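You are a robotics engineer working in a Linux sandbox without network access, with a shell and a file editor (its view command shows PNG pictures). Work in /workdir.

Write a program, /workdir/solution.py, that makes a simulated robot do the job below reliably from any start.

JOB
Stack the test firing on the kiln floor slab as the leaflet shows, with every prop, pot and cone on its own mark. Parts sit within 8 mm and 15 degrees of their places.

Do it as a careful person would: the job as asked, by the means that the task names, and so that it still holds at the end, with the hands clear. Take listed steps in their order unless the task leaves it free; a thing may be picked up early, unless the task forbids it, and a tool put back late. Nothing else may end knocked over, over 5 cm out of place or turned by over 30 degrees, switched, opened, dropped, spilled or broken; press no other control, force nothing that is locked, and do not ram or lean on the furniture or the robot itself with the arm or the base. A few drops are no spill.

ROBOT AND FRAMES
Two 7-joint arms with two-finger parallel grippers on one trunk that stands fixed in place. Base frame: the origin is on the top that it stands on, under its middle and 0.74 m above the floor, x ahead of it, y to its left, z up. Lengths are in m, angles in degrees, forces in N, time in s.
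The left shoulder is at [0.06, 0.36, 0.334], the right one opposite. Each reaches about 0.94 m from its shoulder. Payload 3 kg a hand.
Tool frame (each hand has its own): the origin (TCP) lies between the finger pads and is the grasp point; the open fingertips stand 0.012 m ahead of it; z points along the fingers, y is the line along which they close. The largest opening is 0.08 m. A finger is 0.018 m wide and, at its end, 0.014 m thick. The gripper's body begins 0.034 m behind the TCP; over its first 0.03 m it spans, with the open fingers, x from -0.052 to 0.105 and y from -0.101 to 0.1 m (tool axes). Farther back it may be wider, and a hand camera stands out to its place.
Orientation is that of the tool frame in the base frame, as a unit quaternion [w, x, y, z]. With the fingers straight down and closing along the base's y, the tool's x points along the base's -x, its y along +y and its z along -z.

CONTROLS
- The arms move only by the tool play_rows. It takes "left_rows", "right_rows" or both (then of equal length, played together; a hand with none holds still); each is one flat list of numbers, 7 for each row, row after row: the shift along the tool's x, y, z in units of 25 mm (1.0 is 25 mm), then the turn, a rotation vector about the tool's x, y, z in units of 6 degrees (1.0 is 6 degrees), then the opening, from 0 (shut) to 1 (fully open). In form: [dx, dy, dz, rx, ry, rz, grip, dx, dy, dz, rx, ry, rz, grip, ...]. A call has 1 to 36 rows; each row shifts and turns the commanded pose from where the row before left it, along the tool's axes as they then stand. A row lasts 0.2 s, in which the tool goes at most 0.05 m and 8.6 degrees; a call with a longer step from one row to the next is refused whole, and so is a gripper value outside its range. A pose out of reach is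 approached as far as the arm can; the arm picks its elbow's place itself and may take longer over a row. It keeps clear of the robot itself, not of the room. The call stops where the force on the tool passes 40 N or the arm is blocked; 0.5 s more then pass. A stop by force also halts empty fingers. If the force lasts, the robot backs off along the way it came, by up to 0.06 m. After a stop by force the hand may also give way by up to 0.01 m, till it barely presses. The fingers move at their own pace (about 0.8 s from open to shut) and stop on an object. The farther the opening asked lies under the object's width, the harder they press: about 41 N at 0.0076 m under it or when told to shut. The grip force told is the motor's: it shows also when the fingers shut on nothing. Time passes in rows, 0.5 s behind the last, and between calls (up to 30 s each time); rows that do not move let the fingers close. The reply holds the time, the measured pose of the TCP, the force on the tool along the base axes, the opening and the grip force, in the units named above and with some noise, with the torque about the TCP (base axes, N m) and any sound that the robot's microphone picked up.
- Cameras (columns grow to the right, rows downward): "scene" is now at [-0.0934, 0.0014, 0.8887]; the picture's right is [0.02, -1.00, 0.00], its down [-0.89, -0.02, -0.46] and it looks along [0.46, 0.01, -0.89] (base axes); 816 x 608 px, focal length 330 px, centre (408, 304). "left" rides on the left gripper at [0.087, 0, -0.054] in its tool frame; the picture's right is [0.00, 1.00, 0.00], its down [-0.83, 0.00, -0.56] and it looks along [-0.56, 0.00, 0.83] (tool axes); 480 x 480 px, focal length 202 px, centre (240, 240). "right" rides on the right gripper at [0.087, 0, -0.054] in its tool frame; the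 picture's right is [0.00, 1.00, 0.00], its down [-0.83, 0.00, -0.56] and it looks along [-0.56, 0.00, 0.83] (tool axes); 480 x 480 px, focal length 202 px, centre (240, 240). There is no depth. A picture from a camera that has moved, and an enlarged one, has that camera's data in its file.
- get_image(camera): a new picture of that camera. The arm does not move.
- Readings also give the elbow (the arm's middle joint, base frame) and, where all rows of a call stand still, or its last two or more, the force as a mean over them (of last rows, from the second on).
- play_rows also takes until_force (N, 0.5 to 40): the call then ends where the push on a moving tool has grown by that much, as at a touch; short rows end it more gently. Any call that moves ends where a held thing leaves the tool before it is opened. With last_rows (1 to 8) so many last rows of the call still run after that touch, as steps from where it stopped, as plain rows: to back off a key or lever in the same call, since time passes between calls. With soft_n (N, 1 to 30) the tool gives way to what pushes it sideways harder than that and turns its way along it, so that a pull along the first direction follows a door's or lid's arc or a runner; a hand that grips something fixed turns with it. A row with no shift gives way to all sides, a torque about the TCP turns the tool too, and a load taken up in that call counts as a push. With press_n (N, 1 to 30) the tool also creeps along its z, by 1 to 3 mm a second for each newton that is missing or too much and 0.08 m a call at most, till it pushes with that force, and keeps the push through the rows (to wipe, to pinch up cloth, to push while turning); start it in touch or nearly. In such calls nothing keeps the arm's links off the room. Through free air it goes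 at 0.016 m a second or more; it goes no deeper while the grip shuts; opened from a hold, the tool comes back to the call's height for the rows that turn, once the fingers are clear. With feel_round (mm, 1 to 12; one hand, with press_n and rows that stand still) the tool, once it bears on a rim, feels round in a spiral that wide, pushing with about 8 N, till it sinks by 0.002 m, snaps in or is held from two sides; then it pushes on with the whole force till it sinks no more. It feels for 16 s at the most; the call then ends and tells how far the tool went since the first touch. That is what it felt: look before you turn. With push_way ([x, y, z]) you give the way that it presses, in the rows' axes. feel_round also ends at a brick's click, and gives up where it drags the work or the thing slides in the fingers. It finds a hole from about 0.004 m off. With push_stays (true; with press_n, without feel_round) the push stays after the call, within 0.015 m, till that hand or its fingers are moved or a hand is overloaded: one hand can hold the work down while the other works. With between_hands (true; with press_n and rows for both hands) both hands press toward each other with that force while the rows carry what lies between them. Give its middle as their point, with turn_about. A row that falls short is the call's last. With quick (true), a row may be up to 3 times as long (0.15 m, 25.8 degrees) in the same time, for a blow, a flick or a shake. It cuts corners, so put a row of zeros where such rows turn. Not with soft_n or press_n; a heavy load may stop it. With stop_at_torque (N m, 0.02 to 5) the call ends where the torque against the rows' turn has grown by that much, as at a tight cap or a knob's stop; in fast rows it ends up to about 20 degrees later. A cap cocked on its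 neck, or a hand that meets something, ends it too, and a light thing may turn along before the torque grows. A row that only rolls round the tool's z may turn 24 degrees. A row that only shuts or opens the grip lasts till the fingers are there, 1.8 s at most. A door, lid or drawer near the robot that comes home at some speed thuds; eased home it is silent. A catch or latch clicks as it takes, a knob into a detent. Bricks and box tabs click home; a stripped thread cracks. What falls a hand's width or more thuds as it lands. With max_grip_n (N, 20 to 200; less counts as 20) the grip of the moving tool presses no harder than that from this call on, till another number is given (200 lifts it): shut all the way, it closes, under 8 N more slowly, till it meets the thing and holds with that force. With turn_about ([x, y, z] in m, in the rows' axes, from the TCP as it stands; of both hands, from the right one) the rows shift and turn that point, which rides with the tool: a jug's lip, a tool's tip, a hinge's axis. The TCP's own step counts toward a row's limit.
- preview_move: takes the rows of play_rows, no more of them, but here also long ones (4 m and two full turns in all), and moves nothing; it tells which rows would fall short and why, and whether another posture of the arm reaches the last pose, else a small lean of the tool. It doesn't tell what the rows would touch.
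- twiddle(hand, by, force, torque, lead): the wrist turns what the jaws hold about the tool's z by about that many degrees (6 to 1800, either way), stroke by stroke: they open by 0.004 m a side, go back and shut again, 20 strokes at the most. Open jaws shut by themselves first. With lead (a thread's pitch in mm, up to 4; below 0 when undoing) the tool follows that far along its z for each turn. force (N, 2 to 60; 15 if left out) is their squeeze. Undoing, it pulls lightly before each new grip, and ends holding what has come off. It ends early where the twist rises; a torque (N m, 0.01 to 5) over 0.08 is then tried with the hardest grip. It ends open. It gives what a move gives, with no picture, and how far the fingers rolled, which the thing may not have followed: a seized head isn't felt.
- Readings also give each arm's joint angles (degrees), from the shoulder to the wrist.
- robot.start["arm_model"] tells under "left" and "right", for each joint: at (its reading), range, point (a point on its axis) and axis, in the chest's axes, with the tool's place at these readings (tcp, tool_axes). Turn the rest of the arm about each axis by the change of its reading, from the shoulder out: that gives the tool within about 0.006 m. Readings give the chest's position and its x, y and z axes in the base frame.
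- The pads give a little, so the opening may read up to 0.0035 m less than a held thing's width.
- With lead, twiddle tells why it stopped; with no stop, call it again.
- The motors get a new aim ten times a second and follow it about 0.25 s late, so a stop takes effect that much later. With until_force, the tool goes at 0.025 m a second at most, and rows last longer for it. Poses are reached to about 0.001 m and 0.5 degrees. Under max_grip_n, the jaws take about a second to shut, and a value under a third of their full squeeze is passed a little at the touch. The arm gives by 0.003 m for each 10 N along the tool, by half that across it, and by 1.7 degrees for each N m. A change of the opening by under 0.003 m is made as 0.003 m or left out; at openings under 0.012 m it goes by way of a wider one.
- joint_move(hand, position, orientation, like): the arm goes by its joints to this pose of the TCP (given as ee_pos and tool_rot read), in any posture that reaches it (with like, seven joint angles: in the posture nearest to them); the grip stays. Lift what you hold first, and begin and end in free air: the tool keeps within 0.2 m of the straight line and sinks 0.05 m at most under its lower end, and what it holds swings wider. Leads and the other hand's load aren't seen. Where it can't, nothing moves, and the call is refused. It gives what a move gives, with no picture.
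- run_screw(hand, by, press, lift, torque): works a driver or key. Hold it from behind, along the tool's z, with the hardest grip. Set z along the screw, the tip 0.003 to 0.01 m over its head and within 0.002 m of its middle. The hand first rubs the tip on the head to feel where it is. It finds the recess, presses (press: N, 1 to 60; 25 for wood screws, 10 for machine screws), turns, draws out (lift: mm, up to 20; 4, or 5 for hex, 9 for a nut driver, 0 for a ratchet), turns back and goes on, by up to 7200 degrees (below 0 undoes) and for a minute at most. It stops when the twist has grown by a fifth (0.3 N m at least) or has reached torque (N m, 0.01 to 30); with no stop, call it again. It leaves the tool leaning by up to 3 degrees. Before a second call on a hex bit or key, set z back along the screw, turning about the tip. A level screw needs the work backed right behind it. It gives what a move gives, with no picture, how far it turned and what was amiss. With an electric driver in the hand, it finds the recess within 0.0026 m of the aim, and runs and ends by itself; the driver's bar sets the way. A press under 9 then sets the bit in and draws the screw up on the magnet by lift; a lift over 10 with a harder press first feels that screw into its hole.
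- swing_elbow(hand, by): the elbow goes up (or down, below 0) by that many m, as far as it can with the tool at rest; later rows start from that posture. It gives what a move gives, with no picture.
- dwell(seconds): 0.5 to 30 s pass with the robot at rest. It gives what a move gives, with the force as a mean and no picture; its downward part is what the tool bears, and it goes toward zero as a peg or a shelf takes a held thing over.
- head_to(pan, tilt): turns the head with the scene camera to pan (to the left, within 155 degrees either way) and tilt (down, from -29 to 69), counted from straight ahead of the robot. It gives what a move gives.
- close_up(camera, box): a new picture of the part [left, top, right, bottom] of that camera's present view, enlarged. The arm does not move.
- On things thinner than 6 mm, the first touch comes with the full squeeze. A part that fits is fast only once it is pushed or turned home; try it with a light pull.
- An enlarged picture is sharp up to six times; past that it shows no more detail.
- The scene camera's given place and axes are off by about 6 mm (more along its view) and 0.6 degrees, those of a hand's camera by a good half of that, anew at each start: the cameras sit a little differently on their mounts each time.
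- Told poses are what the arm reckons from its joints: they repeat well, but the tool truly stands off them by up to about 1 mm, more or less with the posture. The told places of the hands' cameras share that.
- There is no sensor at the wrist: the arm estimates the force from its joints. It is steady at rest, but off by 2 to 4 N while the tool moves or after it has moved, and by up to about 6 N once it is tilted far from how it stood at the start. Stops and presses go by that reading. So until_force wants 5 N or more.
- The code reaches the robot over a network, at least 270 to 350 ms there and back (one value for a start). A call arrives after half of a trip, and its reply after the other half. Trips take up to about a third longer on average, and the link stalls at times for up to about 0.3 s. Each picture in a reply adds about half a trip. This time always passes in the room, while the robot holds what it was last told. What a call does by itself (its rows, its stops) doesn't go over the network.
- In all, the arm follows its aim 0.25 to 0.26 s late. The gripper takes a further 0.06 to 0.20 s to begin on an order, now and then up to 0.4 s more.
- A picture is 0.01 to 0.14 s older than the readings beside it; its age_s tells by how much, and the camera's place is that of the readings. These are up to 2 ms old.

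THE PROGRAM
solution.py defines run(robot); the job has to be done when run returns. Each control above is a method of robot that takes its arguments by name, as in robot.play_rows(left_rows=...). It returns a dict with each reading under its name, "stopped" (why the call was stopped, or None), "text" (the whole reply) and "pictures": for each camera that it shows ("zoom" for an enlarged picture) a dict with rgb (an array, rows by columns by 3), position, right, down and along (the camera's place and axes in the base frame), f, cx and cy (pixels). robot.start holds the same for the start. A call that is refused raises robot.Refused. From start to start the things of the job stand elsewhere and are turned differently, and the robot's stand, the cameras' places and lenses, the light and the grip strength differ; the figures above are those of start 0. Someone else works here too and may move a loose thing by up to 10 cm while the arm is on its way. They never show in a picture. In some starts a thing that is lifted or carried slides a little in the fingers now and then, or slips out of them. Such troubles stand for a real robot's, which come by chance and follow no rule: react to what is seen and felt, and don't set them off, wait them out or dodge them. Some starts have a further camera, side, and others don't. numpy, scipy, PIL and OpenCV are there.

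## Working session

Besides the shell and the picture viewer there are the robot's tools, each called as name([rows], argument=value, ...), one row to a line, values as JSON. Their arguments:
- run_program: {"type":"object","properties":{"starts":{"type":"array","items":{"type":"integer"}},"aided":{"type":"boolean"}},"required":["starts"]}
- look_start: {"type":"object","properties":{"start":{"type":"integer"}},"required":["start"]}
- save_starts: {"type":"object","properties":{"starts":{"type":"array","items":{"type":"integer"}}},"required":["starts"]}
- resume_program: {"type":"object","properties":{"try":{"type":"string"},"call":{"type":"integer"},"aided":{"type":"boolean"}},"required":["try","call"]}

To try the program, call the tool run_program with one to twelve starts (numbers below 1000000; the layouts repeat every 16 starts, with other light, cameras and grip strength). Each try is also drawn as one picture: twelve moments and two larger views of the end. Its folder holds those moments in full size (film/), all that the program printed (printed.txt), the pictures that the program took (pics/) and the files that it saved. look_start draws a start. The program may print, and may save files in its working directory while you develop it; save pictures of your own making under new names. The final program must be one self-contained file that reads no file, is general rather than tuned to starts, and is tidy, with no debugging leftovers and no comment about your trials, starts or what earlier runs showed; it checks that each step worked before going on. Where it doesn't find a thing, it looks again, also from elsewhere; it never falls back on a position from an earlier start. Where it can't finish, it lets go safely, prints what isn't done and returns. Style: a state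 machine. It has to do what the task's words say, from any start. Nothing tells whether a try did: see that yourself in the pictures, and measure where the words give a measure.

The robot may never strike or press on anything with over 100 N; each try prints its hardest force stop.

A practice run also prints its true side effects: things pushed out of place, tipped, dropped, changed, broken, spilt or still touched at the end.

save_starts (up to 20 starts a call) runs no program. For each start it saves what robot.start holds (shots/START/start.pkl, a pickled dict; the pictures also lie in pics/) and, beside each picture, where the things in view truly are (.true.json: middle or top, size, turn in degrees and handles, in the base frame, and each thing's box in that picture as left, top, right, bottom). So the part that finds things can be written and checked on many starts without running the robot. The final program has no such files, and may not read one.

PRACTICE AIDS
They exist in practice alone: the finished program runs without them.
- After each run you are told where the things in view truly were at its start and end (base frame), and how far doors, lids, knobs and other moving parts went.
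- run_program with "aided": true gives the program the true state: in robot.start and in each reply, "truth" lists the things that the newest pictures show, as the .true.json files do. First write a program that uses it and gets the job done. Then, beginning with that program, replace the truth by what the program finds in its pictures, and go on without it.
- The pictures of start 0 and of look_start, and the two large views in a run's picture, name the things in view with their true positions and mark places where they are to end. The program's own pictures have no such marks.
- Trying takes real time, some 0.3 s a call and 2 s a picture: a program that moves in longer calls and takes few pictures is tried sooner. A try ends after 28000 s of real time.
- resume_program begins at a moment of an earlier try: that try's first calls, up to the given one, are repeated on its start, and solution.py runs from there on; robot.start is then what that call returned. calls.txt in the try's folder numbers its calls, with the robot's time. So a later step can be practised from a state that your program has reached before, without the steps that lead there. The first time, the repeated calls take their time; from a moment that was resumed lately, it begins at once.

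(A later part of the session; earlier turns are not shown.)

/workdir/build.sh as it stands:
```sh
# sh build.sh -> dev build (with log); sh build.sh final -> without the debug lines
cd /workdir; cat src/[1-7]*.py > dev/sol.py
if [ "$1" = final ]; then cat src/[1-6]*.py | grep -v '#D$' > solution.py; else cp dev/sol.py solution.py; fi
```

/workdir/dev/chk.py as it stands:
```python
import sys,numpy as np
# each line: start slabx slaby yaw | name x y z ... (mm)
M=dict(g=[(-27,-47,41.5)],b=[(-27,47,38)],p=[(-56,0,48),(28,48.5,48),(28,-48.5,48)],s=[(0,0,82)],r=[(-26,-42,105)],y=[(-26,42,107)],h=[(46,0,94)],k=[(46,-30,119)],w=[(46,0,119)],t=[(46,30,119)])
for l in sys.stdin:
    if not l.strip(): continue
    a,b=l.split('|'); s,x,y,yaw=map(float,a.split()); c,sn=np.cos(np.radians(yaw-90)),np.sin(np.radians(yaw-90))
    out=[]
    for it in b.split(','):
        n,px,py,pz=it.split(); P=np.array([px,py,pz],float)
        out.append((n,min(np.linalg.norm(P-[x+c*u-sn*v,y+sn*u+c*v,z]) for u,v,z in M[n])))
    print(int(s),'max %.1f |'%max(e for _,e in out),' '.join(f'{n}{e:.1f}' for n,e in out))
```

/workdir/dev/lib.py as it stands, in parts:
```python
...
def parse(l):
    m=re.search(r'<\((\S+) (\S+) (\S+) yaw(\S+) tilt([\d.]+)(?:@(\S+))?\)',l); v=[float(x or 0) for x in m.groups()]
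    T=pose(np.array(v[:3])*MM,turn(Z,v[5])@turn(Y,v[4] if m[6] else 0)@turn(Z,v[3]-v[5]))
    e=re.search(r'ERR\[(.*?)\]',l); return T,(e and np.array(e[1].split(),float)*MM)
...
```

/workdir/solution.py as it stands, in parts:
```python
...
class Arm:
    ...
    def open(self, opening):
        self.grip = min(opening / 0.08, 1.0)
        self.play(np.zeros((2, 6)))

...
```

```bash
cd /workdir && python3 dev/chk.py <<EOF
8052 455 -14 82 | p 475 -66 48, p 400 -6 48, p 490 29 48, s 456 -14 82, g 422 -57 42, b 435 36 38, r 425 -51 105, y 436 31 107, h 501 -23 94, k 497 -53 119, w 501 -24 119, t 505 6 119
9604 455 -14 82 | p 476 -67 48, p 400 -5 48, p 490 30 48, s 456 -14 82, g 422 -57 42, b 436 35 38, r 424 -52 105, y 436 31 107, h 503 -20 94, k 498 -50 119, w 503 -21 119, t 508 9 119
2004 455 -15 81 | p 476 -67 48, p 400 -6 48, p 489 29 48, s 456 -14 82, g 422 -57 42, b 436 36 38, r 424 -50 105, y 438 31 107, h 502 -22 94, k 497 -52 119, w 502 -22 119, t 506 8 119
10010 422 80 96 | p 454 34 48, p 366 74 48, p 445 130 48, s 424 80 82, g 400 29 42, b 391 124 38, r 401 35 105, y 392 118 107, h 468 84 94, k 471 54 119, w 468 84 119, t 465 114 119
10023 450 8 96 | p 394 2 48, p 482 -37 48, p 472 59 48, s 450 9 82, g 428 -41 42, b 417 51 38, r 428 -35 105, y 420 48 107, h 495 13 94, k 498 -17 119, w 495 12 119, t 493 43 119
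10045 467 -3 94 | p 498 -50 48, p 412 -7 48, s 469 -2 82, g 444 -52 42, b 437 42 38, r 445 -45 105, y 441 39 107, h 514 2 94, k 515 -27 119, w 514 3 119, t 513 33 119
10059 449 116 88 | p 479 164 48, p 393 117 48, p 476 66 48, s 450 117 82, g 420 71 42, b 423 164 38, r 422 76 105, y 425 160 107, h 495 115 94, k 494 85 119, w 495 114 119, t 496 145 119
EOF
grep -h -E "SETBACK|REFUSED| swing | glide " runs/031_*/log.txt | cut -c1-200; for d in runs/031_*; do echo $d; grep -B4 SETBACK $d/log.txt | cut -c1-170; done; grep -h " follow " runs/031_*/log.txt | python3 -c "
import sys,re,numpy as np
L=sys.stdin.read().splitlines(); E=[float(re.search(r' e([\d.]+)',l)[1]) for l in L]; D=np.array([re.search(r'\[(.*?)\]',l)[1].split() for l in L],float)
print(len(L),np.percentile(E,[0,2,10,50]),np.percentile(np.abs(D),[50,90,99,100],axis=0))
for l,e,d in zip(L,E,D):
    if e<.7 or np.abs(d).max()>3: print(l[:150])
"; grep -h " down " runs/031_*/log.txt | awk '{print $7}' | tr -d ']' | sort -n | uniq -c | tr '\n' ';'
```

```text
8052 max 3.6 | p1.0 p0.5 p1.2 s1.0 g0.6 b0.4 r1.9 y0.9 h2.6 k3.0 w3.6 t3.3
9604 max 3.3 | p1.1 p1.3 p0.5 s1.0 g0.6 b1.8 r0.6 y0.9 h2.5 k1.6 w2.5 t3.3
2004 max 2.7 | p1.0 p0.4 p1.3 s1.4 g1.2 b0.5 r2.7 y2.2 h1.6 k1.3 w1.6 t1.0
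10010 max 2.0 | p1.1 p0.3 p1.2 s2.0 g1.5 b0.8 r0.7 y1.1 h0.8 k1.0 w0.8 t0.8
10023 max 1.6 | p0.3 p1.0 p0.8 s1.0 g0.8 b1.5 r1.6 y1.0 h0.8 k0.9 w1.1 t0.5
10045 max 3.6 | p0.7 p0.9 s2.2 g0.9 b0.2 r2.0 y3.4 h2.1 k2.7 w3.0 t3.6
10059 max 1.4 | p0.6 p1.0 p0.9 s1.4 g1.2 b0.7 r1.2 y1.2 h0.6 k0.6 w0.4 t0.6
6 c3 p0 swing None [-14.3 0.9 0.0 102.0 -4.9 96.5 -14.0] [-2.5 0.7 -11.9 102.2 -4.7 96.2 -14.2]
10 c5 p0 swing None [20.9 4.8 0.0 97.3 7.1 96.7 20.6] [11.0 4.7 10.4 97.6 6.5 96.3 21.4]
16 c12 p4 swing None [-14.3 0.9 0.0 102.0 -4.9 96.5 -14.0] [-7.7 1.0 -6.8 101.9 -4.7 96.6 -14.0]
17 c13 p4 glide None [0.2 -1.4 -0.2]
23 c19 p8 swing None [20.9 4.8 0.0 97.3 7.1 96.7 20.6] [15.5 4.9 5.8 97.2 6.6 96.7 21.2]
30 c26 p12 swing None [-14.3 0.9 0.0 102.0 -4.9 96.5 -14.0] [-3.4 0.8 -10.8 102.1 -4.9 96.3 -14.1]
43 c33 p16 swing None [16.1 2.3 -3.4 120.2 -2.5 67.2 -19.2] [6.1 2.5 6.9 119.9 -3.0 67.7 -18.8]
45 c34 p16 swing None [39.9 3.6 0.0 138.5 0.0 37.9 -24.5] [36.2 3.5 3.7 138.7 -0.4 37.5 -24.3]
53 c40 p18 swing None [30.4 8.3 -0.1 131.9 6.1 48.6 62.1] [33.8 8.4 -3.5 131.7 6.9 48.8 61.6]
55 c41 p18 swing None [33.2 -2.6 0.0 146.5 0.0 36.1 98.8] [36.3 -2.5 -3.1 146.4 -0.6 36.1 99.4]
60 c44 p19 swing None [19.4 -1.4 -2.1 131.6 -2.0 56.2 61.5] [28.3 -1.5 -11.0 131.6 -2.2 56.4 61.7]
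61 c45 p19 swing None [2.6 -0.3 -1.0 116.8 -3.5 76.4 23.8] [19.8 -0.3 -18.4 116.9 -3.4 76.3 23.6]
64 c46 p19 swing None [-14.3 0.9 0.0 102.0 -4.9 96.5 -14.0] [10.9 1.0 -25.5 101.9 -4.4 96.5 -14.1]
67 c48 p19 swing None [13.2 5.1 -7.3 109.5 -3.3 78.1 24.2] [7.3 5.2 -1.1 109.3 -3.6 78.4 24.7]
69 c49 p19 swing None [30.0 9.3 -3.6 117.0 -1.6 60.1 62.7] [26.5 9.4 0.1 116.8 -2.4 60.2 63.3]
194 c115 p41 swing None [54.9 13.5 0.0 130.8 -1.0 36.4 -34.1] [51.7 13.5 3.2 130.8 -2.2 36.6 -33.7]
227 c136 p49 glide None [-1.1 1.2 0.0]
278 c169 p62 swing None [51.8 41.4 0.0 66.9 -2.0 101.7 -183.8] [49.7 41.5 3.2 66.6 -3.7 101.9 -182.9]
293 c178 p64 swing None [-14.3 0.9 0.0 102.0 -4.9 96.5 -14.0] [3.2 0.8 -17.6 102.2 -4.8 96.3 -14.3]
350 c213 p75 swing None [34.1 9.0 0.0 138.9 -0.2 31.9 -49.5] [37.8 8.9 -3.6 139.0 0.7 31.8 -50.1]
381 c234 p83 swing None [31.4 4.1 0.0 142.2 0.1 33.8 -73.8] [28.3 3.9 3.1 142.4 -0.4 33.7 -73.3]
416 c257 p92 swing None [34.1 1.0 0.0 137.3 0.1 41.8 -41.0] [16.8 1.1 17.4 137.1 -0.4 42.0 -40.7]
435 c271 p98 swing None [8.2 4.8 0.0 137.9 0.0 37.3 -36.8] [3.6 4.7 4.4 138.0 -0.5 37.2 -36.5]
475 c294 p107 swing None [14.0 2.8 1.4 146.7 3.5 52.7 -24.9] [23.2 2.9 -7.9 146.6 4.2 52.8 -25.5]
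477 c295 p107 swing None [-5.9 -1.4 0.0 159.0 7.0 67.2 3.8] [12.1 -1.6 -18.0 158.9 6.6 67.2 4.3]
518 c318 p114 glide None [0.1 -0.1 1.5]
558 c342 p122 swing None [8.0 6.5 0.9 107.9 -3.9 78.6 -55.5] [11.9 6.4 -3.1 108.1 -3.7 78.3 -55.7]
560 c343 p122 swing None [-14.3 0.9 0.0 102.0 -4.9 96.5 -14.0] [0.7 1.0 -15.2 101.8 -4.5 96.7 -14.1]
581 c356 p125 swing None [43.6 -2.2 0.0 141.2 0.0 41.3 -76.3] [29.6 -2.2 14.0 141.0 0.7 41.7 -76.6]
600 c370 p131 swing None [29.0 7.3 0.8 119.9 15.9 74.2 -154.4] [22.9 7.3 7.0 120.1 15.3 74.0 -154.2]
611 c376 p132 swing None [-1.4 5.4 0.6 102.2 -4.4 94.4 -56.4] [1.8 5.4 -2.8 102.2 -4.0 94.3 -56.6]
613 c377 p132 swing None [-14.3 0.9 0.0 102.0 -4.9 96.5 -14.0] [-4.2 1.0 -10.3 101.9 -4.6 96.6 -14.1]
6 c3 p0 swing None [-14.3 0.9 0.0 102.0 -4.9 96.6 -14.0] [-11.3 0.8 -3.1 102.1 -4.9 96.3 -14.0]
9 c5 p0 swing None [20.9 4.8 0.0 97.3 7.1 96.7 20.6] [13.4 4.7 7.9 97.3 6.5 96.4 21.0]
15 c12 p4 swing None [-14.3 0.9 0.0 102.0 -4.9 96.6 -14.0] [-5.5 0.9 -9.0 101.9 -4.6 96.5 -14.0]
22 c20 p8 glide None [1.1 1.1 -0.1]
27 c26 p12 swing None [-14.3 0.9 0.0 102.0 -4.9 96.6 -14.0] [1.4 0.8 -15.8 102.1 -4.7 96.4 -14.2]
53 c40 p18 swing None [37.5 6.4 0.0 134.7 0.0 38.9 104.0] [40.6 6.5 -3.1 134.6 0.4 39.0 103.7]
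58 c43 p19 swing None [22.3 4.7 -2.0 123.7 -1.3 58.3 64.4] [29.3 4.8 -9.2 123.5 -0.2 58.5 63.5]
59 c44 p19 swing None [4.0 2.8 -1.0 112.8 -3.1 77.4 25.2] [18.8 2.9 -16.0 112.8 -2.5 77.3 24.4]
61 c45 p19 swing None [-14.3 0.9 0.0 102.0 -4.9 96.6 -14.0] [8.8 0.9 -23.3 102.1 -4.7 96.4 -14.2]
64 c47 p19 swing None [9.5 3.5 -6.0 111.9 -3.1 77.6 25.0] [4.1 3.5 -0.4 111.8 -3.4 77.6 25.1]
68 c49 p19 swing None [39.4 8.6 0.0 131.7 0.0 39.8 102.9] [34.2 8.6 5.2 131.5 -1.4 40.0 103.8]
113 c62 p22 swing None [-14.3 0.9 0.0 102.0 -4.9 96.6 -14.0] [0.7 0.9 -15.1 101.9 -4.8 96.6 -14.2]
116 c64 p22 swing None [1.2 4.0 -11.7 126.3 -3.6 66.8 -9.1] [10.0 4.3 -20.4 126.2 -3.2 66.8 -9.3]
158 c93 p35 glide None [-0.6 -0.3 -1.0]
204 c123 p44 swing None [46.9 7.7 0.0 139.6 -0.0 32.9 -43.0] [43.1 7.8 3.7 139.5 -1.1 33.3 -42.3]
223 c136 p49 swing None [-14.3 0.9 0.0 102.0 -4.9 96.6 -14.0] [2.0 1.2 -16.4 101.6 -4.5 96.7 -14.0]
225 c137 p49 glide None [-1.3 1.2 0.0]
293 c182 p65 swing None [46.4 32.8 0.0 81.2 -4.7 95.7 -188.7] [43.6 32.8 3.9 81.2 -6.6 95.7 -187.6]
306 c191 p67 swing None [-0.2 3.9 0.1 107.5 7.2 86.1 -50.9] [8.4 3.8 -8.8 107.6 7.7 85.9 -51.2]
308 c192 p67 swing None [-14.3 0.9 0.0 102.0 -4.9 96.6 -14.0] [1.7 1.0 -16.2 101.9 -4.6 96.5 -14.0]
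345 c216 p75 swing None [-14.3 0.9 0.0 102.0 -4.9 96.6 -14.0] [-1.7 0.9 -12.6 102.1 -4.8 96.4 -14.3]
422 c265 p93 swing None [-14.3 0.9 0.0 102.0 -4.9 96.6 -14.0] [-0.5 0.8 -14.0 102.3 -4.7 96.1 -14.3]
424 c266 p93 glide None [0.8 0.4 1.1]
445 c278 p96 glide None [0.1 -1.0 0.7]
464 c292 p102 glide None [-0.6 -1.0 -0.1]
511 c315 p112 swing None [-14.3 0.9 0.0 102.0 -4.9 96.6 -14.0] [-7.8 0.9 -6.4 102.0 -4.9 96.4 -14.1]
564 c343 p119 swing None [-14.3 0.9 0.0 102.0 -4.9 96.6 -14.0] [-10.0 0.9 -4.4 102.0 -4.6 96.5 -14.0]
568 c345 p119 swing None [-1.6 10.4 -4.3 105.9 -0.8 86.3 -66.4] [-5.1 10.6 -0.4 105.6 -1.6 86.5 -66.0]
592 c360 p124 glide stopped in row 4 (left hand): the force on the tool changed by as much as was asked; the commanded pose now lies on the row's line, as far along as the tool got [0.4 -0.7 1.0]
642 c389 p133 glide None [0.6 -0.1 1.1]
708 c428 p145 swing None [43.0 5.0 0.0 143.0 -28.7 31.9 -78.7] [33.9 5.1 9.1 142.9 -30.2 32.3 -77.1]
785 c476 p160 swing None [47.1 4.6 0.0 125.6 -0.2 50.1 60.8] [43.1 4.6 4.1 125.7 -0.4 49.9 60.8]
787 c477 p160 glide None [0.8 1.1 0.0]
800 c487 p165 swing None [41.0 8.9 1.0 128.1 8.5 45.6 16.5] [37.8 9.0 4.1 128.1 7.7 45.5 16.8]
802 c488 p165 swing None [36.2 7.2 0.7 128.0 17.6 49.7 -28.6] [30.9 7.2 6.0 128.1 16.8 49.3 -28.0]
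804 c489 p165 swing None [31.5 5.4 0.3 127.8 26.7 53.9 -73.6] [25.0 5.5 6.7 127.9 26.4 53.8 -73.3]
806 c490 p165 swing None [26.7 3.7 0.0 127.7 35.8 58.1 -118.6] [20.3 3.7 6.3 127.7 35.6 58.1 -118.9]
810 c493 p166 swing None [31.4 17.5 3.1 105.6 17.6 76.6 -149.8] [28.6 17.6 6.2 105.7 16.8 76.5 -149.3]
820 c499 p167 swing None [-0.7 8.5 0.8 97.3 -4.1 96.2 -55.6] [3.1 8.5 -3.3 97.4 -3.8 96.1 -55.8]
822 c500 p167 swing None [-14.3 0.9 0.0 102.0 -4.9 96.6 -14.0] [-3.0 0.9 -11.4 102.0 -4.7 96.5 -14.2]
6 c3 p0 swing None [-14.3 0.9 0.0 101.9 -4.9 96.6 -14.0] [-6.8 0.7 -7.7 102.1 -4.4 96.3 -14.4]
15 c12 p4 swing None [-14.3 1.0 0.0 101.9 -4.9 96.6 -14.0] [-0.7 0.8 -13.7 102.1 -4.8 96.4 -14.2]
16 c13 p4 glide None [1.2 0.0 0.2]
22 c19 p8 swing None [20.9 4.8 0.0 97.2 7.1 96.7 20.6] [11.6 4.7 9.6 97.6 6.5 96.4 21.2]
30 c26 p12 swing None [-14.3 0.9 0.0 101.9 -4.9 96.6 -14.0] [-7.0 1.0 -7.5 101.8 -4.6 96.6 -14.2]
31 c27 p12 glide None [0.0 -1.0 -1.1]
59 c43 p19 swing None [20.5 6.4 -0.7 121.2 -1.4 58.8 62.0] [26.2 6.3 -6.6 121.3 -0.5 58.8 61.2]
61 c44 p19 swing None [3.1 3.7 -0.4 111.6 -3.1 77.7 24.0] [7.5 3.8 -4.9 111.4 -2.9 77.8 23.9]
63 c45 p19 swing None [-14.3 0.9 0.0 101.9 -4.9 96.6 -14.0] [-1.9 1.0 -12.6 101.9 -4.5 96.6 -14.0]
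66 c47 p19 swing None [12.0 3.6 -9.1 111.6 -3.2 77.6 25.1] [8.3 3.7 -5.3 111.5 -3.6 77.8 25.3]
68 c48 p19 swing None [24.6 6.5 -4.6 121.1 -1.6 58.9 64.4] [18.1 6.4 2.3 121.1 -2.6 58.9 65.4]
112 c62 p22 swing None [-14.3 1.0 0.0 101.9 -4.9 96.6 -14.0] [-1.0 0.9 -13.4 102.0 -4.7 96.5 -14.2]
123 c69 p24 glide None [-0.3 -0.9 -0.9]
164 c91 p32 glide None [-1.2 -0.0 0.6]
194 c108 p37 swing None [-14.3 0.9 0.0 101.9 -4.9 96.6 -14.0] [-9.4 1.0 -4.9 101.8 -4.9 96.6 -13.9]
270 c156 p52 swing None [13.0 7.8 -0.7 120.3 -2.0 61.7 35.4] [16.5 7.7 -4.3 120.5 -1.6 61.4 35.1]
272 c157 p52 swing None [-14.3 1.0 0.0 101.9 -4.9 96.6 -14.0] [1.0 0.6 -15.5 102.3 -4.6 96.1 -14.2]
273 c158 p52 glide None [1.2 0.0 -0.1]
309 c181 p60 swing None [-14.3 0.9 0.0 101.9 -4.9 96.6 -14.0] [-0.4 1.0 -14.2 101.8 -4.5 96.6 -14.3]
333 c197 p65 glide None [0.7 -0.1 1.0]
398 c238 p78 swing None [-1.3 4.2 0.5 107.2 7.2 86.1 -50.8] [6.8 4.2 -7.7 107.2 7.8 86.0 -51.2]
400 c239 p78 swing None [-14.3 1.0 0.0 101.9 -4.9 96.6 -14.0] [0.5 0.9 -14.9 102.0 -4.6 96.4 -14.0]
407 c242 p78 glide None [-1.1 -1.1 0.0]
412 c245 p80 glide None [0.8 0.6 -0.7]
428 c256 p84 glide None [1.0 0.6 -0.4]
439 c263 p86 swing None [-14.3 0.9 0.0 101.9 -4.9 96.6 -14.0] [-1.9 1.2 -12.4 101.8 -4.6 96.7 -14.2]
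494 c296 p96 glide None [0.0 0.6 -1.1]
518 c312 p103 swing None [-14.3 1.0 0.0 101.9 -4.9 96.6 -14.0] [-7.8 0.9 -6.6 101.9 -4.7 96.5 -14.0]
541 c325 p106 glide None [-0.8 -1.2 0.8]
561 c340 p113 glide None [0.2 -1.1 0.5]
577 c349 p116 glide None [-0.6 -1.0 0.3]
598 c363 p122 glide None [-0.4 1.6 -0.4]
610 c370 p125 swing None [42.0 7.5 0.0 139.6 -29.6 31.8 -82.7] [38.9 7.5 3.2 139.6 -30.6 31.9 -81.8]
618 c376 p128 glide stopped in row 5 (left hand): the force on the tool changed by as much as was asked; the commanded pose now lies on the row's line, as far along as the tool got [0.0 -0.4 -0.1]
629 c382 p130 swing None [12.5 2.8 2.6 120.9 -16.7 65.6 -48.0] [24.1 2.9 -9.0 120.8 -15.9 65.6 -48.6]
631 c383 p130 swing None [-14.3 0.9 0.0 101.9 -4.9 96.6 -14.0] [8.5 1.1 -22.9 101.9 -4.6 96.6 -14.2]
654 c395 p133 swing None [39.2 1.6 0.0 136.5 0.5 42.0 23.6] [32.4 1.7 6.8 136.4 -0.2 42.1 24.1]
689 c418 p141 swing None [-1.1 4.2 0.3 107.2 7.3 86.1 -50.8] [7.5 4.2 -8.5 107.2 7.7 86.2 -51.0]
691 c419 p141 swing None [-14.3 1.0 0.0 101.9 -4.9 96.6 -14.0] [1.2 1.0 -15.6 101.9 -4.6 96.5 -13.9]
7 c3 p0 swing None [-14.3 1.0 0.0 101.9 -4.9 96.6 -14.0] [0.8 1.0 -15.2 101.8 -4.6 96.5 -14.1]
9 c4 p0 glide None [-1.3 -0.4 -0.1]
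11 c5 p0 swing None [20.9 4.8 0.0 97.2 7.1 96.7 20.6] [17.1 4.8 4.1 97.2 6.8 96.7 20.9]
19 c12 p4 swing None [-14.3 1.0 0.0 101.9 -4.9 96.6 -14.0] [-1.9 1.0 -12.3 101.9 -4.7 96.5 -13.9]
20 c13 p4 glide None [-0.8 0.9 0.0]
34 c26 p12 swing None [-14.3 1.0 0.0 101.9 -4.9 96.6 -14.0] [-1.0 1.0 -13.5 101.8 -4.6 96.7 -14.2]
46 c33 p16 swing None [16.7 2.3 -6.2 120.3 -2.4 67.2 -25.3] [10.1 2.4 0.6 120.2 -3.1 67.2 -24.8]
63 c44 p19 swing None [8.1 -0.3 -1.4 123.5 -2.5 66.5 40.9] [19.5 -0.3 -12.9 123.5 -2.3 66.6 40.5]
65 c45 p19 swing None [-14.3 1.0 0.0 101.9 -4.9 96.6 -14.0] [7.9 0.9 -22.4 101.9 -4.6 96.4 -14.2]
68 c47 p19 swing None [15.1 7.5 -9.0 105.9 -3.1 79.7 23.6] [10.1 7.4 -3.7 105.9 -3.8 79.7 23.9]
113 c61 p22 swing None [-14.3 1.0 0.0 101.9 -4.9 96.6 -14.0] [-6.9 1.0 -7.5 101.8 -4.7 96.6 -14.4]
145 c83 p30 swing None [-0.6 2.6 0.0 156.5 -0.3 35.8 -0.4] [11.0 2.8 -11.5 156.5 0.8 36.0 -1.1]
177 c104 p38 swing None [-14.3 1.0 0.0 101.9 -4.9 96.6 -14.0] [-7.2 0.9 -7.1 101.8 -4.8 96.6 -13.9]
198 c116 p41 glide None [-1.4 0.3 0.8]
247 c150 p55 glide None [-0.8 -1.1 0.1]
275 c169 p63 swing None [43.7 48.6 0.0 55.0 12.8 103.6 -154.6] [42.1 48.5 3.1 55.4 10.6 103.1 -153.9]
290 c178 p65 swing None [-14.3 1.0 0.0 101.9 -4.9 96.6 -14.0] [1.7 0.8 -16.1 102.2 -4.6 96.3 -14.1]
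326 c202 p73 swing None [8.3 5.1 -0.6 119.9 -2.9 64.7 -37.7] [13.7 5.0 -6.2 120.0 -2.4 64.5 -37.8]
328 c203 p73 swing None [-14.3 1.0 0.0 101.9 -4.9 96.6 -14.0] [2.6 0.9 -17.1 102.1 -4.7 96.3 -14.2]
345 c213 p75 glide stopped in row 4 (right hand): the held thing left the tool; the commanded pose is now the measured one [-0.1 0.2 -12.2]
345 c213 p75 SETBACK stopped in row 4 (right hand): the held thing left the tool; the commanded pose is now the measured one
358 c219 p75 swing None [43.5 48.3 0.0 55.7 12.8 103.3 -154.6] [41.1 48.1 4.4 56.1 10.0 102.6 -153.5]
372 c228 p77 swing None [20.9 4.8 0.0 97.2 7.1 96.7 20.6] [26.1 4.6 -5.4 97.5 7.4 96.5 20.1]
380 c235 p81 swing None [-14.3 1.0 0.0 101.9 -4.9 96.6 -14.0] [6.3 1.1 -20.7 101.9 -4.5 96.5 -14.3]
382 c236 p81 glide None [-0.9 -1.4 0.1]
394 c249 p89 swing None [-14.3 1.0 0.0 101.9 -4.9 96.6 -14.0] [0.6 1.0 -15.1 101.8 -4.7 96.6 -14.3]
452 c283 p101 swing None [-14.3 1.0 0.0 101.9 -4.9 96.6 -14.0] [-8.9 1.0 -5.5 101.8 -4.6 96.6 -14.2]
463 c290 p103 glide None [-0.4 0.7 -1.1]
497 c312 p110 glide None [0.9 0.9 -0.2]
511 c320 p113 swing None [29.5 2.0 0.0 136.0 0.0 42.0 -75.5] [21.2 2.1 8.3 135.6 -0.5 42.6 -75.4]
525 c330 p117 glide None [-0.8 -0.8 -0.8]
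548 c345 p123 swing None [32.5 4.3 0.0 133.0 -0.1 42.6 -42.4] [25.2 4.3 7.4 133.0 -1.0 42.7 -41.9]
569 c359 p129 swing None [-7.4 -1.0 0.0 155.0 -13.5 54.8 -11.8] [5.1 -0.9 -12.4 154.9 -13.6 54.9 -11.6]
571 c360 p129 glide None [-1.6 1.2 -0.1]
584 c368 p132 swing None [32.1 -3.5 0.0 155.3 -65.6 29.2 -58.8] [24.1 -3.6 8.1 155.4 -64.7 28.7 -59.7]
592 c374 p135 glide stopped in row 4 (left hand): the force on the tool changed by as much as was asked; the commanded pose now lies on the row's line, as far along as the tool got [0.1 0.3 1.7]
618 c389 p140 glide None [-1.1 0.0 0.7]
620 c390 p140 swing None [38.3 -3.9 0.0 143.2 -0.1 41.1 -81.4] [29.3 -3.9 9.2 143.1 0.9 41.5 -81.9]
621 c391 p140 glide None [1.3 0.5 -0.1]
639 c404 p146 swing None [27.0 9.4 -0.7 117.1 10.9 76.8 -162.6] [21.5 9.5 5.1 117.1 10.1 76.7 -161.9]
649 c410 p147 swing None [-2.1 5.2 0.8 102.5 -5.7 94.2 -58.5] [5.8 5.2 -7.4 102.6 -5.2 94.1 -58.9]
651 c411 p147 swing None [-14.3 1.0 0.0 101.9 -4.9 96.6 -14.0] [-0.1 0.9 -14.3 101.9 -4.8 96.6 -14.0]
7 c3 p0 swing None [-14.3 0.9 0.0 101.9 -4.9 96.5 -14.0] [-5.5 0.8 -8.8 102.1 -4.7 96.4 -14.2]
11 c5 p0 swing None [20.9 4.8 0.0 97.3 7.1 96.7 20.6] [15.9 4.6 5.3 97.4 6.6 96.5 20.9]
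18 c12 p4 swing None [-14.3 0.9 0.0 101.9 -4.9 96.5 -14.0] [-3.0 0.9 -11.2 101.9 -4.7 96.4 -14.0]
20 c13 p4 glide None [-1.0 1.3 -0.1]
27 c19 p8 swing None [20.9 4.8 0.0 97.3 7.1 96.7 20.6] [12.6 4.6 8.5 97.5 6.7 96.4 21.1]
35 c26 p12 swing None [-14.3 0.9 0.0 101.9 -4.9 96.5 -14.0] [-6.0 0.9 -8.4 102.0 -4.7 96.5 -14.2]
67 c44 p19 swing None [22.8 6.6 -0.7 120.5 -1.5 59.4 62.7] [28.8 6.8 -6.9 120.4 -0.7 59.6 62.1]
69 c45 p19 swing None [4.2 3.8 -0.3 111.2 -3.2 78.0 24.4] [10.6 3.8 -6.9 111.2 -2.8 78.0 24.0]
71 c46 p19 swing None [-14.3 0.9 0.0 101.9 -4.9 96.5 -14.0] [0.5 1.0 -15.0 101.9 -4.6 96.6 -14.3]
74 c48 p19 swing None [8.4 2.9 -5.6 112.7 -3.1 77.3 25.8] [3.1 3.0 -0.2 112.5 -3.3 77.5 26.0]
78 c50 p19 swing None [37.1 6.8 0.0 134.2 0.0 39.0 105.7] [31.9 6.8 5.2 134.3 -0.8 38.9 106.4]
128 c65 p24 glide None [-0.0 -0.9 -0.8]
158 c83 p30 swing None [-14.3 0.9 0.0 101.9 -4.9 96.5 -14.0] [0.9 0.9 -15.4 101.9 -4.6 96.4 -14.3]
176 c93 p32 glide stopped in row 4 (left hand): the held thing left the tool; the commanded pose is now the measured one [-0.5 0.0 -12.5]
176 c93 p32 SETBACK stopped in row 4 (left hand): the held thing left the tool; the commanded pose is now the measured one
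199 c106 p34 swing None [20.9 4.8 0.0 97.3 7.1 96.7 20.6] [25.1 4.8 -4.4 97.2 7.3 96.9 20.5]
207 c113 p38 swing None [-14.3 0.9 0.0 101.9 -4.9 96.5 -14.0] [5.5 0.9 -19.8 102.0 -4.8 96.3 -14.0]
209 c114 p38 glide None [-1.0 0.7 -0.2]
217 c121 p42 glide None [0.0 1.2 -0.3]
224 c127 p46 swing None [-14.3 0.9 0.0 101.9 -4.9 96.5 -14.0] [-0.7 0.7 -13.7 102.2 -4.9 96.2 -14.2]
238 c135 p50 swing None [-0.8 10.1 -13.2 107.6 8.2 81.8 -56.9] [2.9 10.2 -17.2 107.8 8.8 81.6 -57.4]
273 c154 p55 glide None [0.9 -0.9 -0.2]
333 c191 p68 swing None [47.2 9.2 0.0 137.5 -0.4 33.3 -72.6] [51.1 9.2 -3.9 137.3 0.5 33.7 -73.2]
354 c204 p73 swing None [-14.3 0.9 0.0 101.9 -4.9 96.5 -14.0] [3.5 0.9 -18.0 102.0 -4.5 96.4 -14.4]
379 c220 p79 glide stopped in row 4 (right hand): the force on the tool changed by as much as was asked; the commanded pose now lies on the row's line, as far along as the tool got [-0.5 0.3 -0.1]
391 c227 p81 glide None [0.0 -1.2 -0.1]
424 c248 p89 swing None [41.2 31.1 0.0 83.8 -0.1 95.1 -180.2] [38.0 31.2 3.9 83.8 -1.5 95.0 -179.1]
430 c252 p90 swing None [25.7 3.2 0.0 128.5 36.2 57.4 -118.1] [28.7 3.2 -3.1 128.5 36.6 57.6 -118.1]
437 c256 p91 swing None [7.2 2.1 -1.6 115.2 15.8 77.1 -66.1] [18.6 2.2 -13.2 115.0 16.5 77.3 -66.4]
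439 c257 p91 swing None [-14.3 0.9 0.0 101.9 -4.9 96.5 -14.0] [8.2 1.0 -22.7 101.9 -4.6 96.6 -14.4]
446 c260 p91 glide None [-1.2 -1.3 0.0]
479 c281 p99 swing None [-14.3 0.9 0.0 101.9 -4.9 96.5 -14.0] [-0.3 1.1 -14.2 101.7 -4.7 96.7 -14.0]
480 c282 p99 glide None [0.1 -1.2 -0.1]
482 c283 p99 swing None [17.8 15.4 -15.1 98.3 -3.1 79.2 -67.2] [13.7 15.3 -10.5 98.2 -4.3 79.2 -66.4]
525 c309 p107 swing None [-14.3 0.9 0.0 101.9 -4.9 96.5 -14.0] [-1.3 0.8 -13.1 102.1 -4.7 96.4 -14.3]
547 c322 p110 glide None [-1.5 -1.0 -0.2]
574 c339 p118 glide None [-1.2 -0.0 -1.1]
581 c343 p119 glide None [-1.1 0.5 0.1]
644 c382 p134 swing None [-14.3 0.9 0.0 101.9 -4.9 96.5 -14.0] [-0.5 1.1 -14.0 101.7 -4.7 96.7 -14.3]
668 c396 p138 swing None [46.1 14.3 0.0 128.7 -0.3 37.3 -133.5] [41.5 14.3 4.5 128.5 -2.2 37.6 -132.1]
680 c404 p141 glide None [-0.5 -0.9 0.6]
699 c411 p144 swing None [-14.3 0.9 0.0 101.9 -4.9 96.5 -14.0] [-3.3 0.9 -11.1 102.1 -4.6 96.4 -14.1]
788 c462 p160 glide None [0.6 0.0 -1.2]
798 c467 p161 swing None [48.7 6.0 0.0 123.6 -0.3 50.9 64.3] [40.9 6.1 7.8 123.7 -1.3 50.8 64.8]
801 c468 p161 glide None [-1.2 0.1 0.1]
816 c479 p167 swing None [41.9 12.2 1.6 123.5 6.6 48.2 17.2] [37.4 12.3 6.1 123.5 5.4 48.1 18.0]
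819 c480 p167 swing None [37.5 12.1 1.1 120.9 14.7 54.4 -30.5] [33.1 12.2 5.6 120.9 13.3 54.2 -29.8]
821 c481 p167 swing None [33.0 12.1 0.5 118.2 22.7 60.6 -78.3] [28.7 12.2 5.0 118.2 21.8 60.5 -77.8]
823 c482 p167 swing None [28.5 12.1 0.0 115.5 30.7 66.8 -126.0] [25.1 12.1 3.6 115.5 29.8 66.5 -125.3]
827 c485 p168 swing None [36.1 23.2 1.8 97.2 12.0 81.4 -157.9] [33.5 23.4 4.9 96.9 10.8 81.6 -157.2]
829 c486 p168 swing None [47.1 34.3 0.0 78.8 -5.7 96.4 -190.6] [44.7 34.1 3.3 79.1 -7.2 96.2 -189.7]
838 c491 p169 swing None [0.5 9.2 0.8 96.2 -5.4 96.5 -57.9] [4.9 9.2 -4.1 96.2 -4.7 96.2 -58.5]
840 c492 p169 swing None [-14.3 0.9 0.0 101.9 -4.9 96.5 -14.0] [-1.6 0.9 -12.8 102.0 -4.7 96.5 -14.3]
5 c3 p0 swing None [-14.3 1.0 0.0 101.9 -4.9 96.6 -14.0] [-6.8 0.7 -7.7 102.1 -4.6 96.3 -14.1]
8 c5 p0 swing None [20.9 4.8 0.0 97.2 7.1 96.7 20.6] [13.6 4.7 7.7 97.4 6.5 96.6 21.0]
15 c12 p4 swing None [-14.3 1.0 0.0 101.9 -4.9 96.6 -14.0] [-5.2 0.9 -9.1 101.9 -4.6 96.4 -14.2]
17 c13 p4 glide None [-1.0 -1.0 -0.4]
23 c19 p8 swing None [20.9 4.8 0.0 97.2 7.1 96.7 20.6] [11.6 4.9 9.7 97.2 6.3 96.5 20.9]
25 c20 p8 glide None [-0.9 -1.5 -0.2]
31 c26 p12 swing None [-14.3 1.0 0.0 101.9 -4.9 96.6 -14.0] [-6.9 1.0 -7.2 101.9 -4.9 96.5 -13.9]
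33 c27 p12 glide None [-1.6 2.2 0.0]
63 c44 p19 swing None [3.9 4.1 -0.3 111.0 -3.2 77.9 24.4] [10.6 4.1 -7.2 111.0 -2.8 77.9 24.1]
65 c45 p19 swing None [-14.3 1.0 0.0 101.9 -4.9 96.6 -14.0] [0.6 0.9 -15.1 101.9 -4.6 96.5 -14.3]
68 c47 p19 swing None [8.9 2.8 -6.1 112.8 -3.1 77.3 25.7] [3.8 2.7 -0.9 112.9 -3.4 77.3 25.9]
70 c48 p19 swing None [23.0 4.7 -3.1 123.5 -1.5 58.2 65.6] [13.3 4.8 6.8 123.5 -2.4 58.3 66.3]
72 c49 p19 swing None [37.2 6.7 0.0 134.3 0.0 39.0 105.6] [32.5 6.7 4.7 134.3 -1.1 39.0 106.6]
155 c83 p30 swing None [-14.3 1.0 0.0 101.9 -4.9 96.6 -14.0] [0.1 0.8 -14.4 102.1 -4.6 96.3 -14.1]
207 c114 p39 glide None [0.6 1.1 1.1]
242 c136 p47 glide None [0.3 -1.1 0.6]
273 c156 p53 swing None [-14.3 1.0 0.0 101.9 -4.9 96.6 -14.0] [2.8 0.9 -17.3 102.0 -4.6 96.5 -14.0]
348 c205 p71 swing None [25.8 3.2 0.0 128.4 36.0 57.7 -118.4] [30.1 3.1 -4.3 128.4 36.5 57.7 -118.8]
355 c209 p72 swing None [7.9 2.1 -2.1 115.1 15.8 77.2 -66.5] [19.9 2.1 -14.4 115.1 16.3 77.3 -66.7]
357 c210 p72 swing None [-14.3 1.0 0.0 101.9 -4.9 96.6 -14.0] [9.4 1.1 -23.8 101.8 -4.7 96.6 -14.3]
369 c217 p74 glide None [0.1 -1.2 0.8]
395 c235 p80 swing None [-14.3 1.0 0.0 101.9 -4.9 96.6 -14.0] [-1.2 1.1 -13.4 101.7 -4.5 96.6 -14.3]
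396 c236 p80 glide None [0.2 -1.2 -1.2]
399 c237 p80 swing None [18.6 15.5 -15.9 98.3 -3.1 79.3 -67.5] [14.7 15.3 -11.5 98.3 -4.3 79.2 -66.8]
442 c263 p88 swing None [-14.3 1.0 0.0 101.9 -4.9 96.6 -14.0] [-0.5 1.0 -14.0 101.9 -4.7 96.5 -14.3]
492 c295 p99 glide None [0.2 1.1 -0.6]
559 c338 p115 swing None [-14.3 1.0 0.0 101.9 -4.9 96.6 -14.0] [-8.2 1.0 -6.2 101.7 -4.7 96.7 -14.2]
584 c352 p119 swing None [46.3 14.1 0.0 129.1 -0.1 36.8 -134.2] [42.8 14.2 3.4 128.9 -1.2 37.2 -133.5]
592 c358 p122 glide stopped in row 5 (right hand): the force on the tool changed by as much as was asked; the commanded pose now lies on the row's line, as far along as the tool got [-0.3 0.2 -0.1]
648 c388 p132 swing None [-14.3 1.0 0.0 101.9 -4.9 96.6 -14.0] [-11.3 0.7 -3.2 102.1 -4.5 96.4 -14.0]
710 c425 p142 swing None [48.7 5.9 0.0 124.0 0.2 50.0 64.7] [44.6 6.0 4.2 123.9 -0.5 50.2 65.2]
730 c440 p150 swing None [37.9 11.9 0.6 121.1 15.4 54.2 -30.4] [33.7 11.8 4.9 121.4 14.3 53.7 -29.7]
732 c441 p150 swing None [33.2 11.9 0.3 118.4 23.1 60.4 -78.1] [29.2 11.8 4.5 118.7 22.2 59.9 -77.5]
734 c442 p150 swing None [28.6 12.0 0.0 115.7 30.8 66.7 -125.8] [25.1 11.9 3.6 115.8 30.0 66.4 -125.4]
749 c451 p152 swing None [0.6 9.3 0.7 96.1 -5.4 96.5 -57.9] [3.7 9.3 -2.8 96.1 -4.9 96.6 -58.4]
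751 c452 p152 swing None [-14.3 1.0 0.0 101.9 -4.9 96.6 -14.0] [-2.8 1.0 -11.6 101.9 -4.7 96.5 -14.2]
5 c3 p0 swing None [-14.3 0.9 0.0 101.9 -4.9 96.6 -14.0] [-5.0 0.9 -9.5 102.0 -4.6 96.6 -14.1]
8 c5 p0 swing None [20.9 4.8 0.0 97.2 7.1 96.7 20.6] [13.4 4.7 7.8 97.4 6.6 96.4 20.9]
14 c12 p4 swing None [-14.3 0.9 0.0 101.9 -4.9 96.6 -14.0] [-5.4 1.0 -9.1 101.9 -4.9 96.5 -14.4]
21 c19 p8 swing None [20.9 4.8 0.0 97.2 7.1 96.7 20.6] [13.2 4.9 8.0 97.2 6.4 96.7 21.2]
23 c20 p8 glide None [-0.7 -1.2 0.0]
29 c26 p12 swing None [-14.3 0.9 0.0 101.9 -4.9 96.6 -14.0] [-5.4 0.8 -8.8 102.1 -4.6 96.2 -13.7]
30 c27 p12 glide None [-1.5 2.1 -0.4]
60 c45 p19 swing None [4.1 4.0 -0.4 111.0 -3.2 77.9 24.2] [10.4 4.0 -6.9 111.1 -2.9 77.8 23.9]
62 c46 p19 swing None [-14.3 0.9 0.0 101.9 -4.9 96.6 -14.0] [0.3 1.1 -14.8 101.7 -4.6 96.7 -14.1]
66 c48 p19 swing None [8.9 2.9 -6.0 112.7 -3.2 77.4 25.8] [3.8 2.8 -0.7 112.7 -3.6 77.5 26.2]
68 c49 p19 swing None [23.0 4.8 -3.0 123.5 -1.6 58.2 65.7] [13.4 4.8 6.9 123.4 -2.9 58.5 67.0]
146 c83 p30 swing None [-14.3 0.9 0.0 101.9 -4.9 96.6 -14.0] [-0.5 0.9 -13.9 101.9 -4.9 96.5 -14.2]
216 c130 p45 glide None [0.1 0.9 1.0]
256 c157 p55 swing None [-14.3 0.9 0.0 101.9 -4.9 96.6 -14.0] [-0.1 0.9 -14.3 102.0 -4.4 96.5 -14.3]
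267 c163 p57 glide None [0.4 -0.7 1.1]
275 c168 p58 glide None [-1.5 -0.1 0.0]
328 c205 p72 swing None [25.7 3.2 0.0 128.4 36.2 57.4 -118.0] [30.1 3.1 -4.4 128.5 36.5 57.4 -118.1]
335 c209 p73 swing None [7.9 2.1 -2.2 115.1 15.8 77.0 -66.1] [20.0 2.3 -14.5 114.9 16.3 77.4 -66.2]
337 c210 p73 swing None [-14.3 0.9 0.0 101.9 -4.9 96.6 -14.0] [9.4 0.9 -23.9 102.1 -4.6 96.4 -14.4]
373 c234 p81 swing None [-14.3 0.9 0.0 101.9 -4.9 96.6 -14.0] [-0.7 1.0 -13.5 101.8 -4.7 96.7 -14.1]
375 c235 p81 glide None [-0.4 1.2 -0.1]
377 c236 p81 swing None [18.6 15.5 -15.9 98.3 -3.1 79.2 -67.3] [14.8 15.3 -11.6 98.3 -4.3 79.3 -66.4]
419 c262 p89 swing None [-14.3 0.9 0.0 101.9 -4.9 96.6 -14.0] [-1.8 1.0 -12.6 101.8 -4.6 96.7 -14.0]
472 c298 p101 glide None [-0.7 -1.0 -0.2]
511 c324 p110 glide None [-0.7 -1.7 -0.1]
530 c337 p116 swing None [-14.3 0.9 0.0 101.9 -4.9 96.6 -14.0] [-9.9 0.8 -4.2 102.1 -4.9 96.3 -13.8]
537 c341 p116 glide None [0.9 0.1 0.8]
621 c387 p132 swing None [-14.3 0.9 0.0 101.9 -4.9 96.6 -14.0] [-9.8 1.0 -4.5 101.7 -4.9 96.6 -14.2]
656 c408 p137 glide stopped in row 5 (left hand): the force on the tool changed by as much as was asked; the commanded pose now lies on the row's line, as far along as the tool got [-0.1 -0.4 0.5]
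664 c414 p139 glide None [-0.1 -1.2 -0.3]
683 c425 p142 swing None [48.3 5.4 0.0 124.8 1.4 48.9 75.9] [45.1 5.3 3.3 124.9 1.1 48.9 76.0]
703 c438 p147 swing None [32.5 11.8 1.0 118.7 23.2 60.0 -75.4] [27.4 11.8 6.3 118.9 22.2 59.6 -75.0]
705 c439 p147 swing None [28.5 12.0 0.0 115.6 30.7 66.8 -125.9] [24.0 11.9 4.8 115.9 29.9 66.1 -125.5]
710 c443 p148 swing None [47.1 34.2 0.0 78.9 -5.7 96.4 -190.5] [44.9 34.3 3.1 78.8 -7.4 96.6 -189.7]
717 c447 p149 swing None [15.3 17.6 1.6 90.3 -6.1 96.6 -101.8] [18.8 17.5 -2.6 90.5 -4.9 96.3 -102.6]
721 c449 p149 swing None [-14.3 0.9 0.0 101.9 -4.9 96.6 -14.0] [-4.1 1.0 -10.3 102.0 -4.7 96.4 -14.0]
runs/031_start10010
runs/031_start10023
runs/031_start10045
runs/031_start10059
337 c210 p75 track holder <(650.5 101.2 8.0 yaw-154 tilt0.0) e0.91 c0.91 s1.00> [0.1 0.9 -0.0] 
337 c210 p75 == GRASP
343 c212 p75 width 27.80 28.00
345 c213 p75 glide stopped in row 4 (right hand): the held thing left the tool; the commanded pose is now the measured one [-0.1 0.2 -12.2]
345 c213 p75 SETBACK stopped in row 4 (right hand): the held thing left the tool; the commanded pose is now the measured one
runs/031_start2004
166 c90 p32 seek green 0.82 (586.0 401.3 16.9 yaw98 tilt85.8@97) 
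166 c90 p32 == GRASP
174 c92 p32 width 33.20 34.40
176 c93 p32 glide stopped in row 4 (left hand): the held thing left the tool; the commanded pose is now the measured one [-0.5 0.0 -12.5]
176 c93 p32 SETBACK stopped in row 4 (left hand): the held thing left the tool; the commanded pose is now the measured one
runs/031_start8052
runs/031_start9604
305 [0.74   0.8208 0.87   0.95  ] [[0.    0.    0.1  ]
 [0.1   0.3   1.   ]
 [1.496 0.792 2.376]
 [3.1   1.5   8.7  ]]
612 c371 p129 follow yellow <(511.6 242.0 69.3 yaw-171 tilt93.9@5) e0.99 c0.92 s1.00> FREE 0.47 [-3.1 -0.2 1.6] 
155 c90 p33 follow green <(384.2 364.1 68.1 yaw0 tilt6.3@90) e0.95 c1.00 s0.91> FREE 0.39 [-0.9 0.5 -8.7] 
507 c298 p103 follow holder <(500.8 -21.1 136.2 yaw-9 tilt0.4) e0.96 c0.93 s0.97>  0.02 [0.0 -0.1 -3.4] 
669 c398 p139 follow yellow <(436.7 30.2 149.1 yaw105 tilt0.3) e0.98 c1.00 s0.78>  0.00 [0.0 0.0 -3.6] 
      2 -0.6;      1 -0.4;      3 -0.2;      3 -0.1;      2 -0.0;      3 0.1;     12 0.2;      5 0.3;      8 0.4;     16 0.5;      8 0.6;     14 0.7;     11 0.8;      2 0.9;      1 1.0;      5 1.1;      1 1.2;      2 1.3;      1 1.4;      1 2.0;
```

```bash
cd /workdir && sh build.sh final && cp solution.py dev/final_032.py && python3 - <<'EOF'
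import ast,re,collections
s=open('solution.py').read(); t=ast.parse(s)
print(len(s.splitlines()),'lines; longest',max(map(len,s.splitlines())))
words=collections.Counter(re.findall(r'[A-Za-z_]\w*',s))
names=set()
for n in ast.walk(t):
    if isinstance(n,(ast.FunctionDef,ast.ClassDef)): names.add(n.name)
    if isinstance(n,ast.Name) and isinstance(n.ctx,ast.Store): names.add(n.id)
    if isinstance(n,ast.Attribute) and isinstance(n.ctx,ast.Store): names.add(n.attr)
    if isinstance(n,ast.alias): names.add(n.asname or n.name)
print('used once:',sorted(n for n in names if words[n]<2))
print([l for l in s.splitlines() if re.search(r'note\(|#D|truth|pickle|open\("|enter\(|offset\b|told_pose',l)])
import solution
EOF
grep -n "#" solution.py | grep -v -- "-----" | cut -c1-170; md5sum solution.py
```

```text
1840 lines; longest 134
used once: ['approach', 'carry', 'check', 'choose', 'finish', 'inspect', 'recover', 'set_down', 'survey']
[]
145:# An outline is an array with one row for each point of an edge: the point, the edge's
146:# direction, a weight, and for a printed line half its width. A shape's origin is its middle.
349:# Hue, greatest departure from it, and least and greatest saturation, with the slab as white.
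356:# Pale things take on the table's tint in the shade, and wood burns out in glare; all else fades to black.
358:# Qualities of a pixel, as weights of a view's features.
362:# How far a fit may move a pose: along x, y, z in m and about them in radians.
731:# An obstacle with a margin below zero is soft, and may be brushed where there is no other way.
735:# The leaflet's steps, in order.
949:            # A fallen thing's outline may fit in more ways than one, so all of them are compared.
960:        # A slender thing's outline shows neither its lean toward the camera nor, from straight above, its height.
1075:# The joints are kept in these ranges, clear of their stops and of the stretched elbow and wrist.
1213:            # The upper arm grows out of its own column, so only what lies beyond the elbow can meet that.
1291:# Over no more than this turn of any joint, the robot keeps close to the path that was checked.
1295:# Heights above the foot, in mm, at which the pads take a round part; the best comes first.
1298:# How far the hand may lean when it sets a part on its mark.
1315:        # One finger goes into the hole and the other to the rim.
1319:        # The highest grip keeps the fingertips above a board that lies close by.
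1539:# Where the left hand surveys from; the right hand's places are mirrored. Each further search takes the next pair.
1575:        self.origin = None      # where the thing in the hand was taken from; None while the hands are empty
1576:        self.inspected = MARKS  # the marks that were open at the last inspection; None after a setback
1593:    # ---- states
1779:    # ---- what the states share
a1905f56a812b3544df818db8947cf34  solution.py
```

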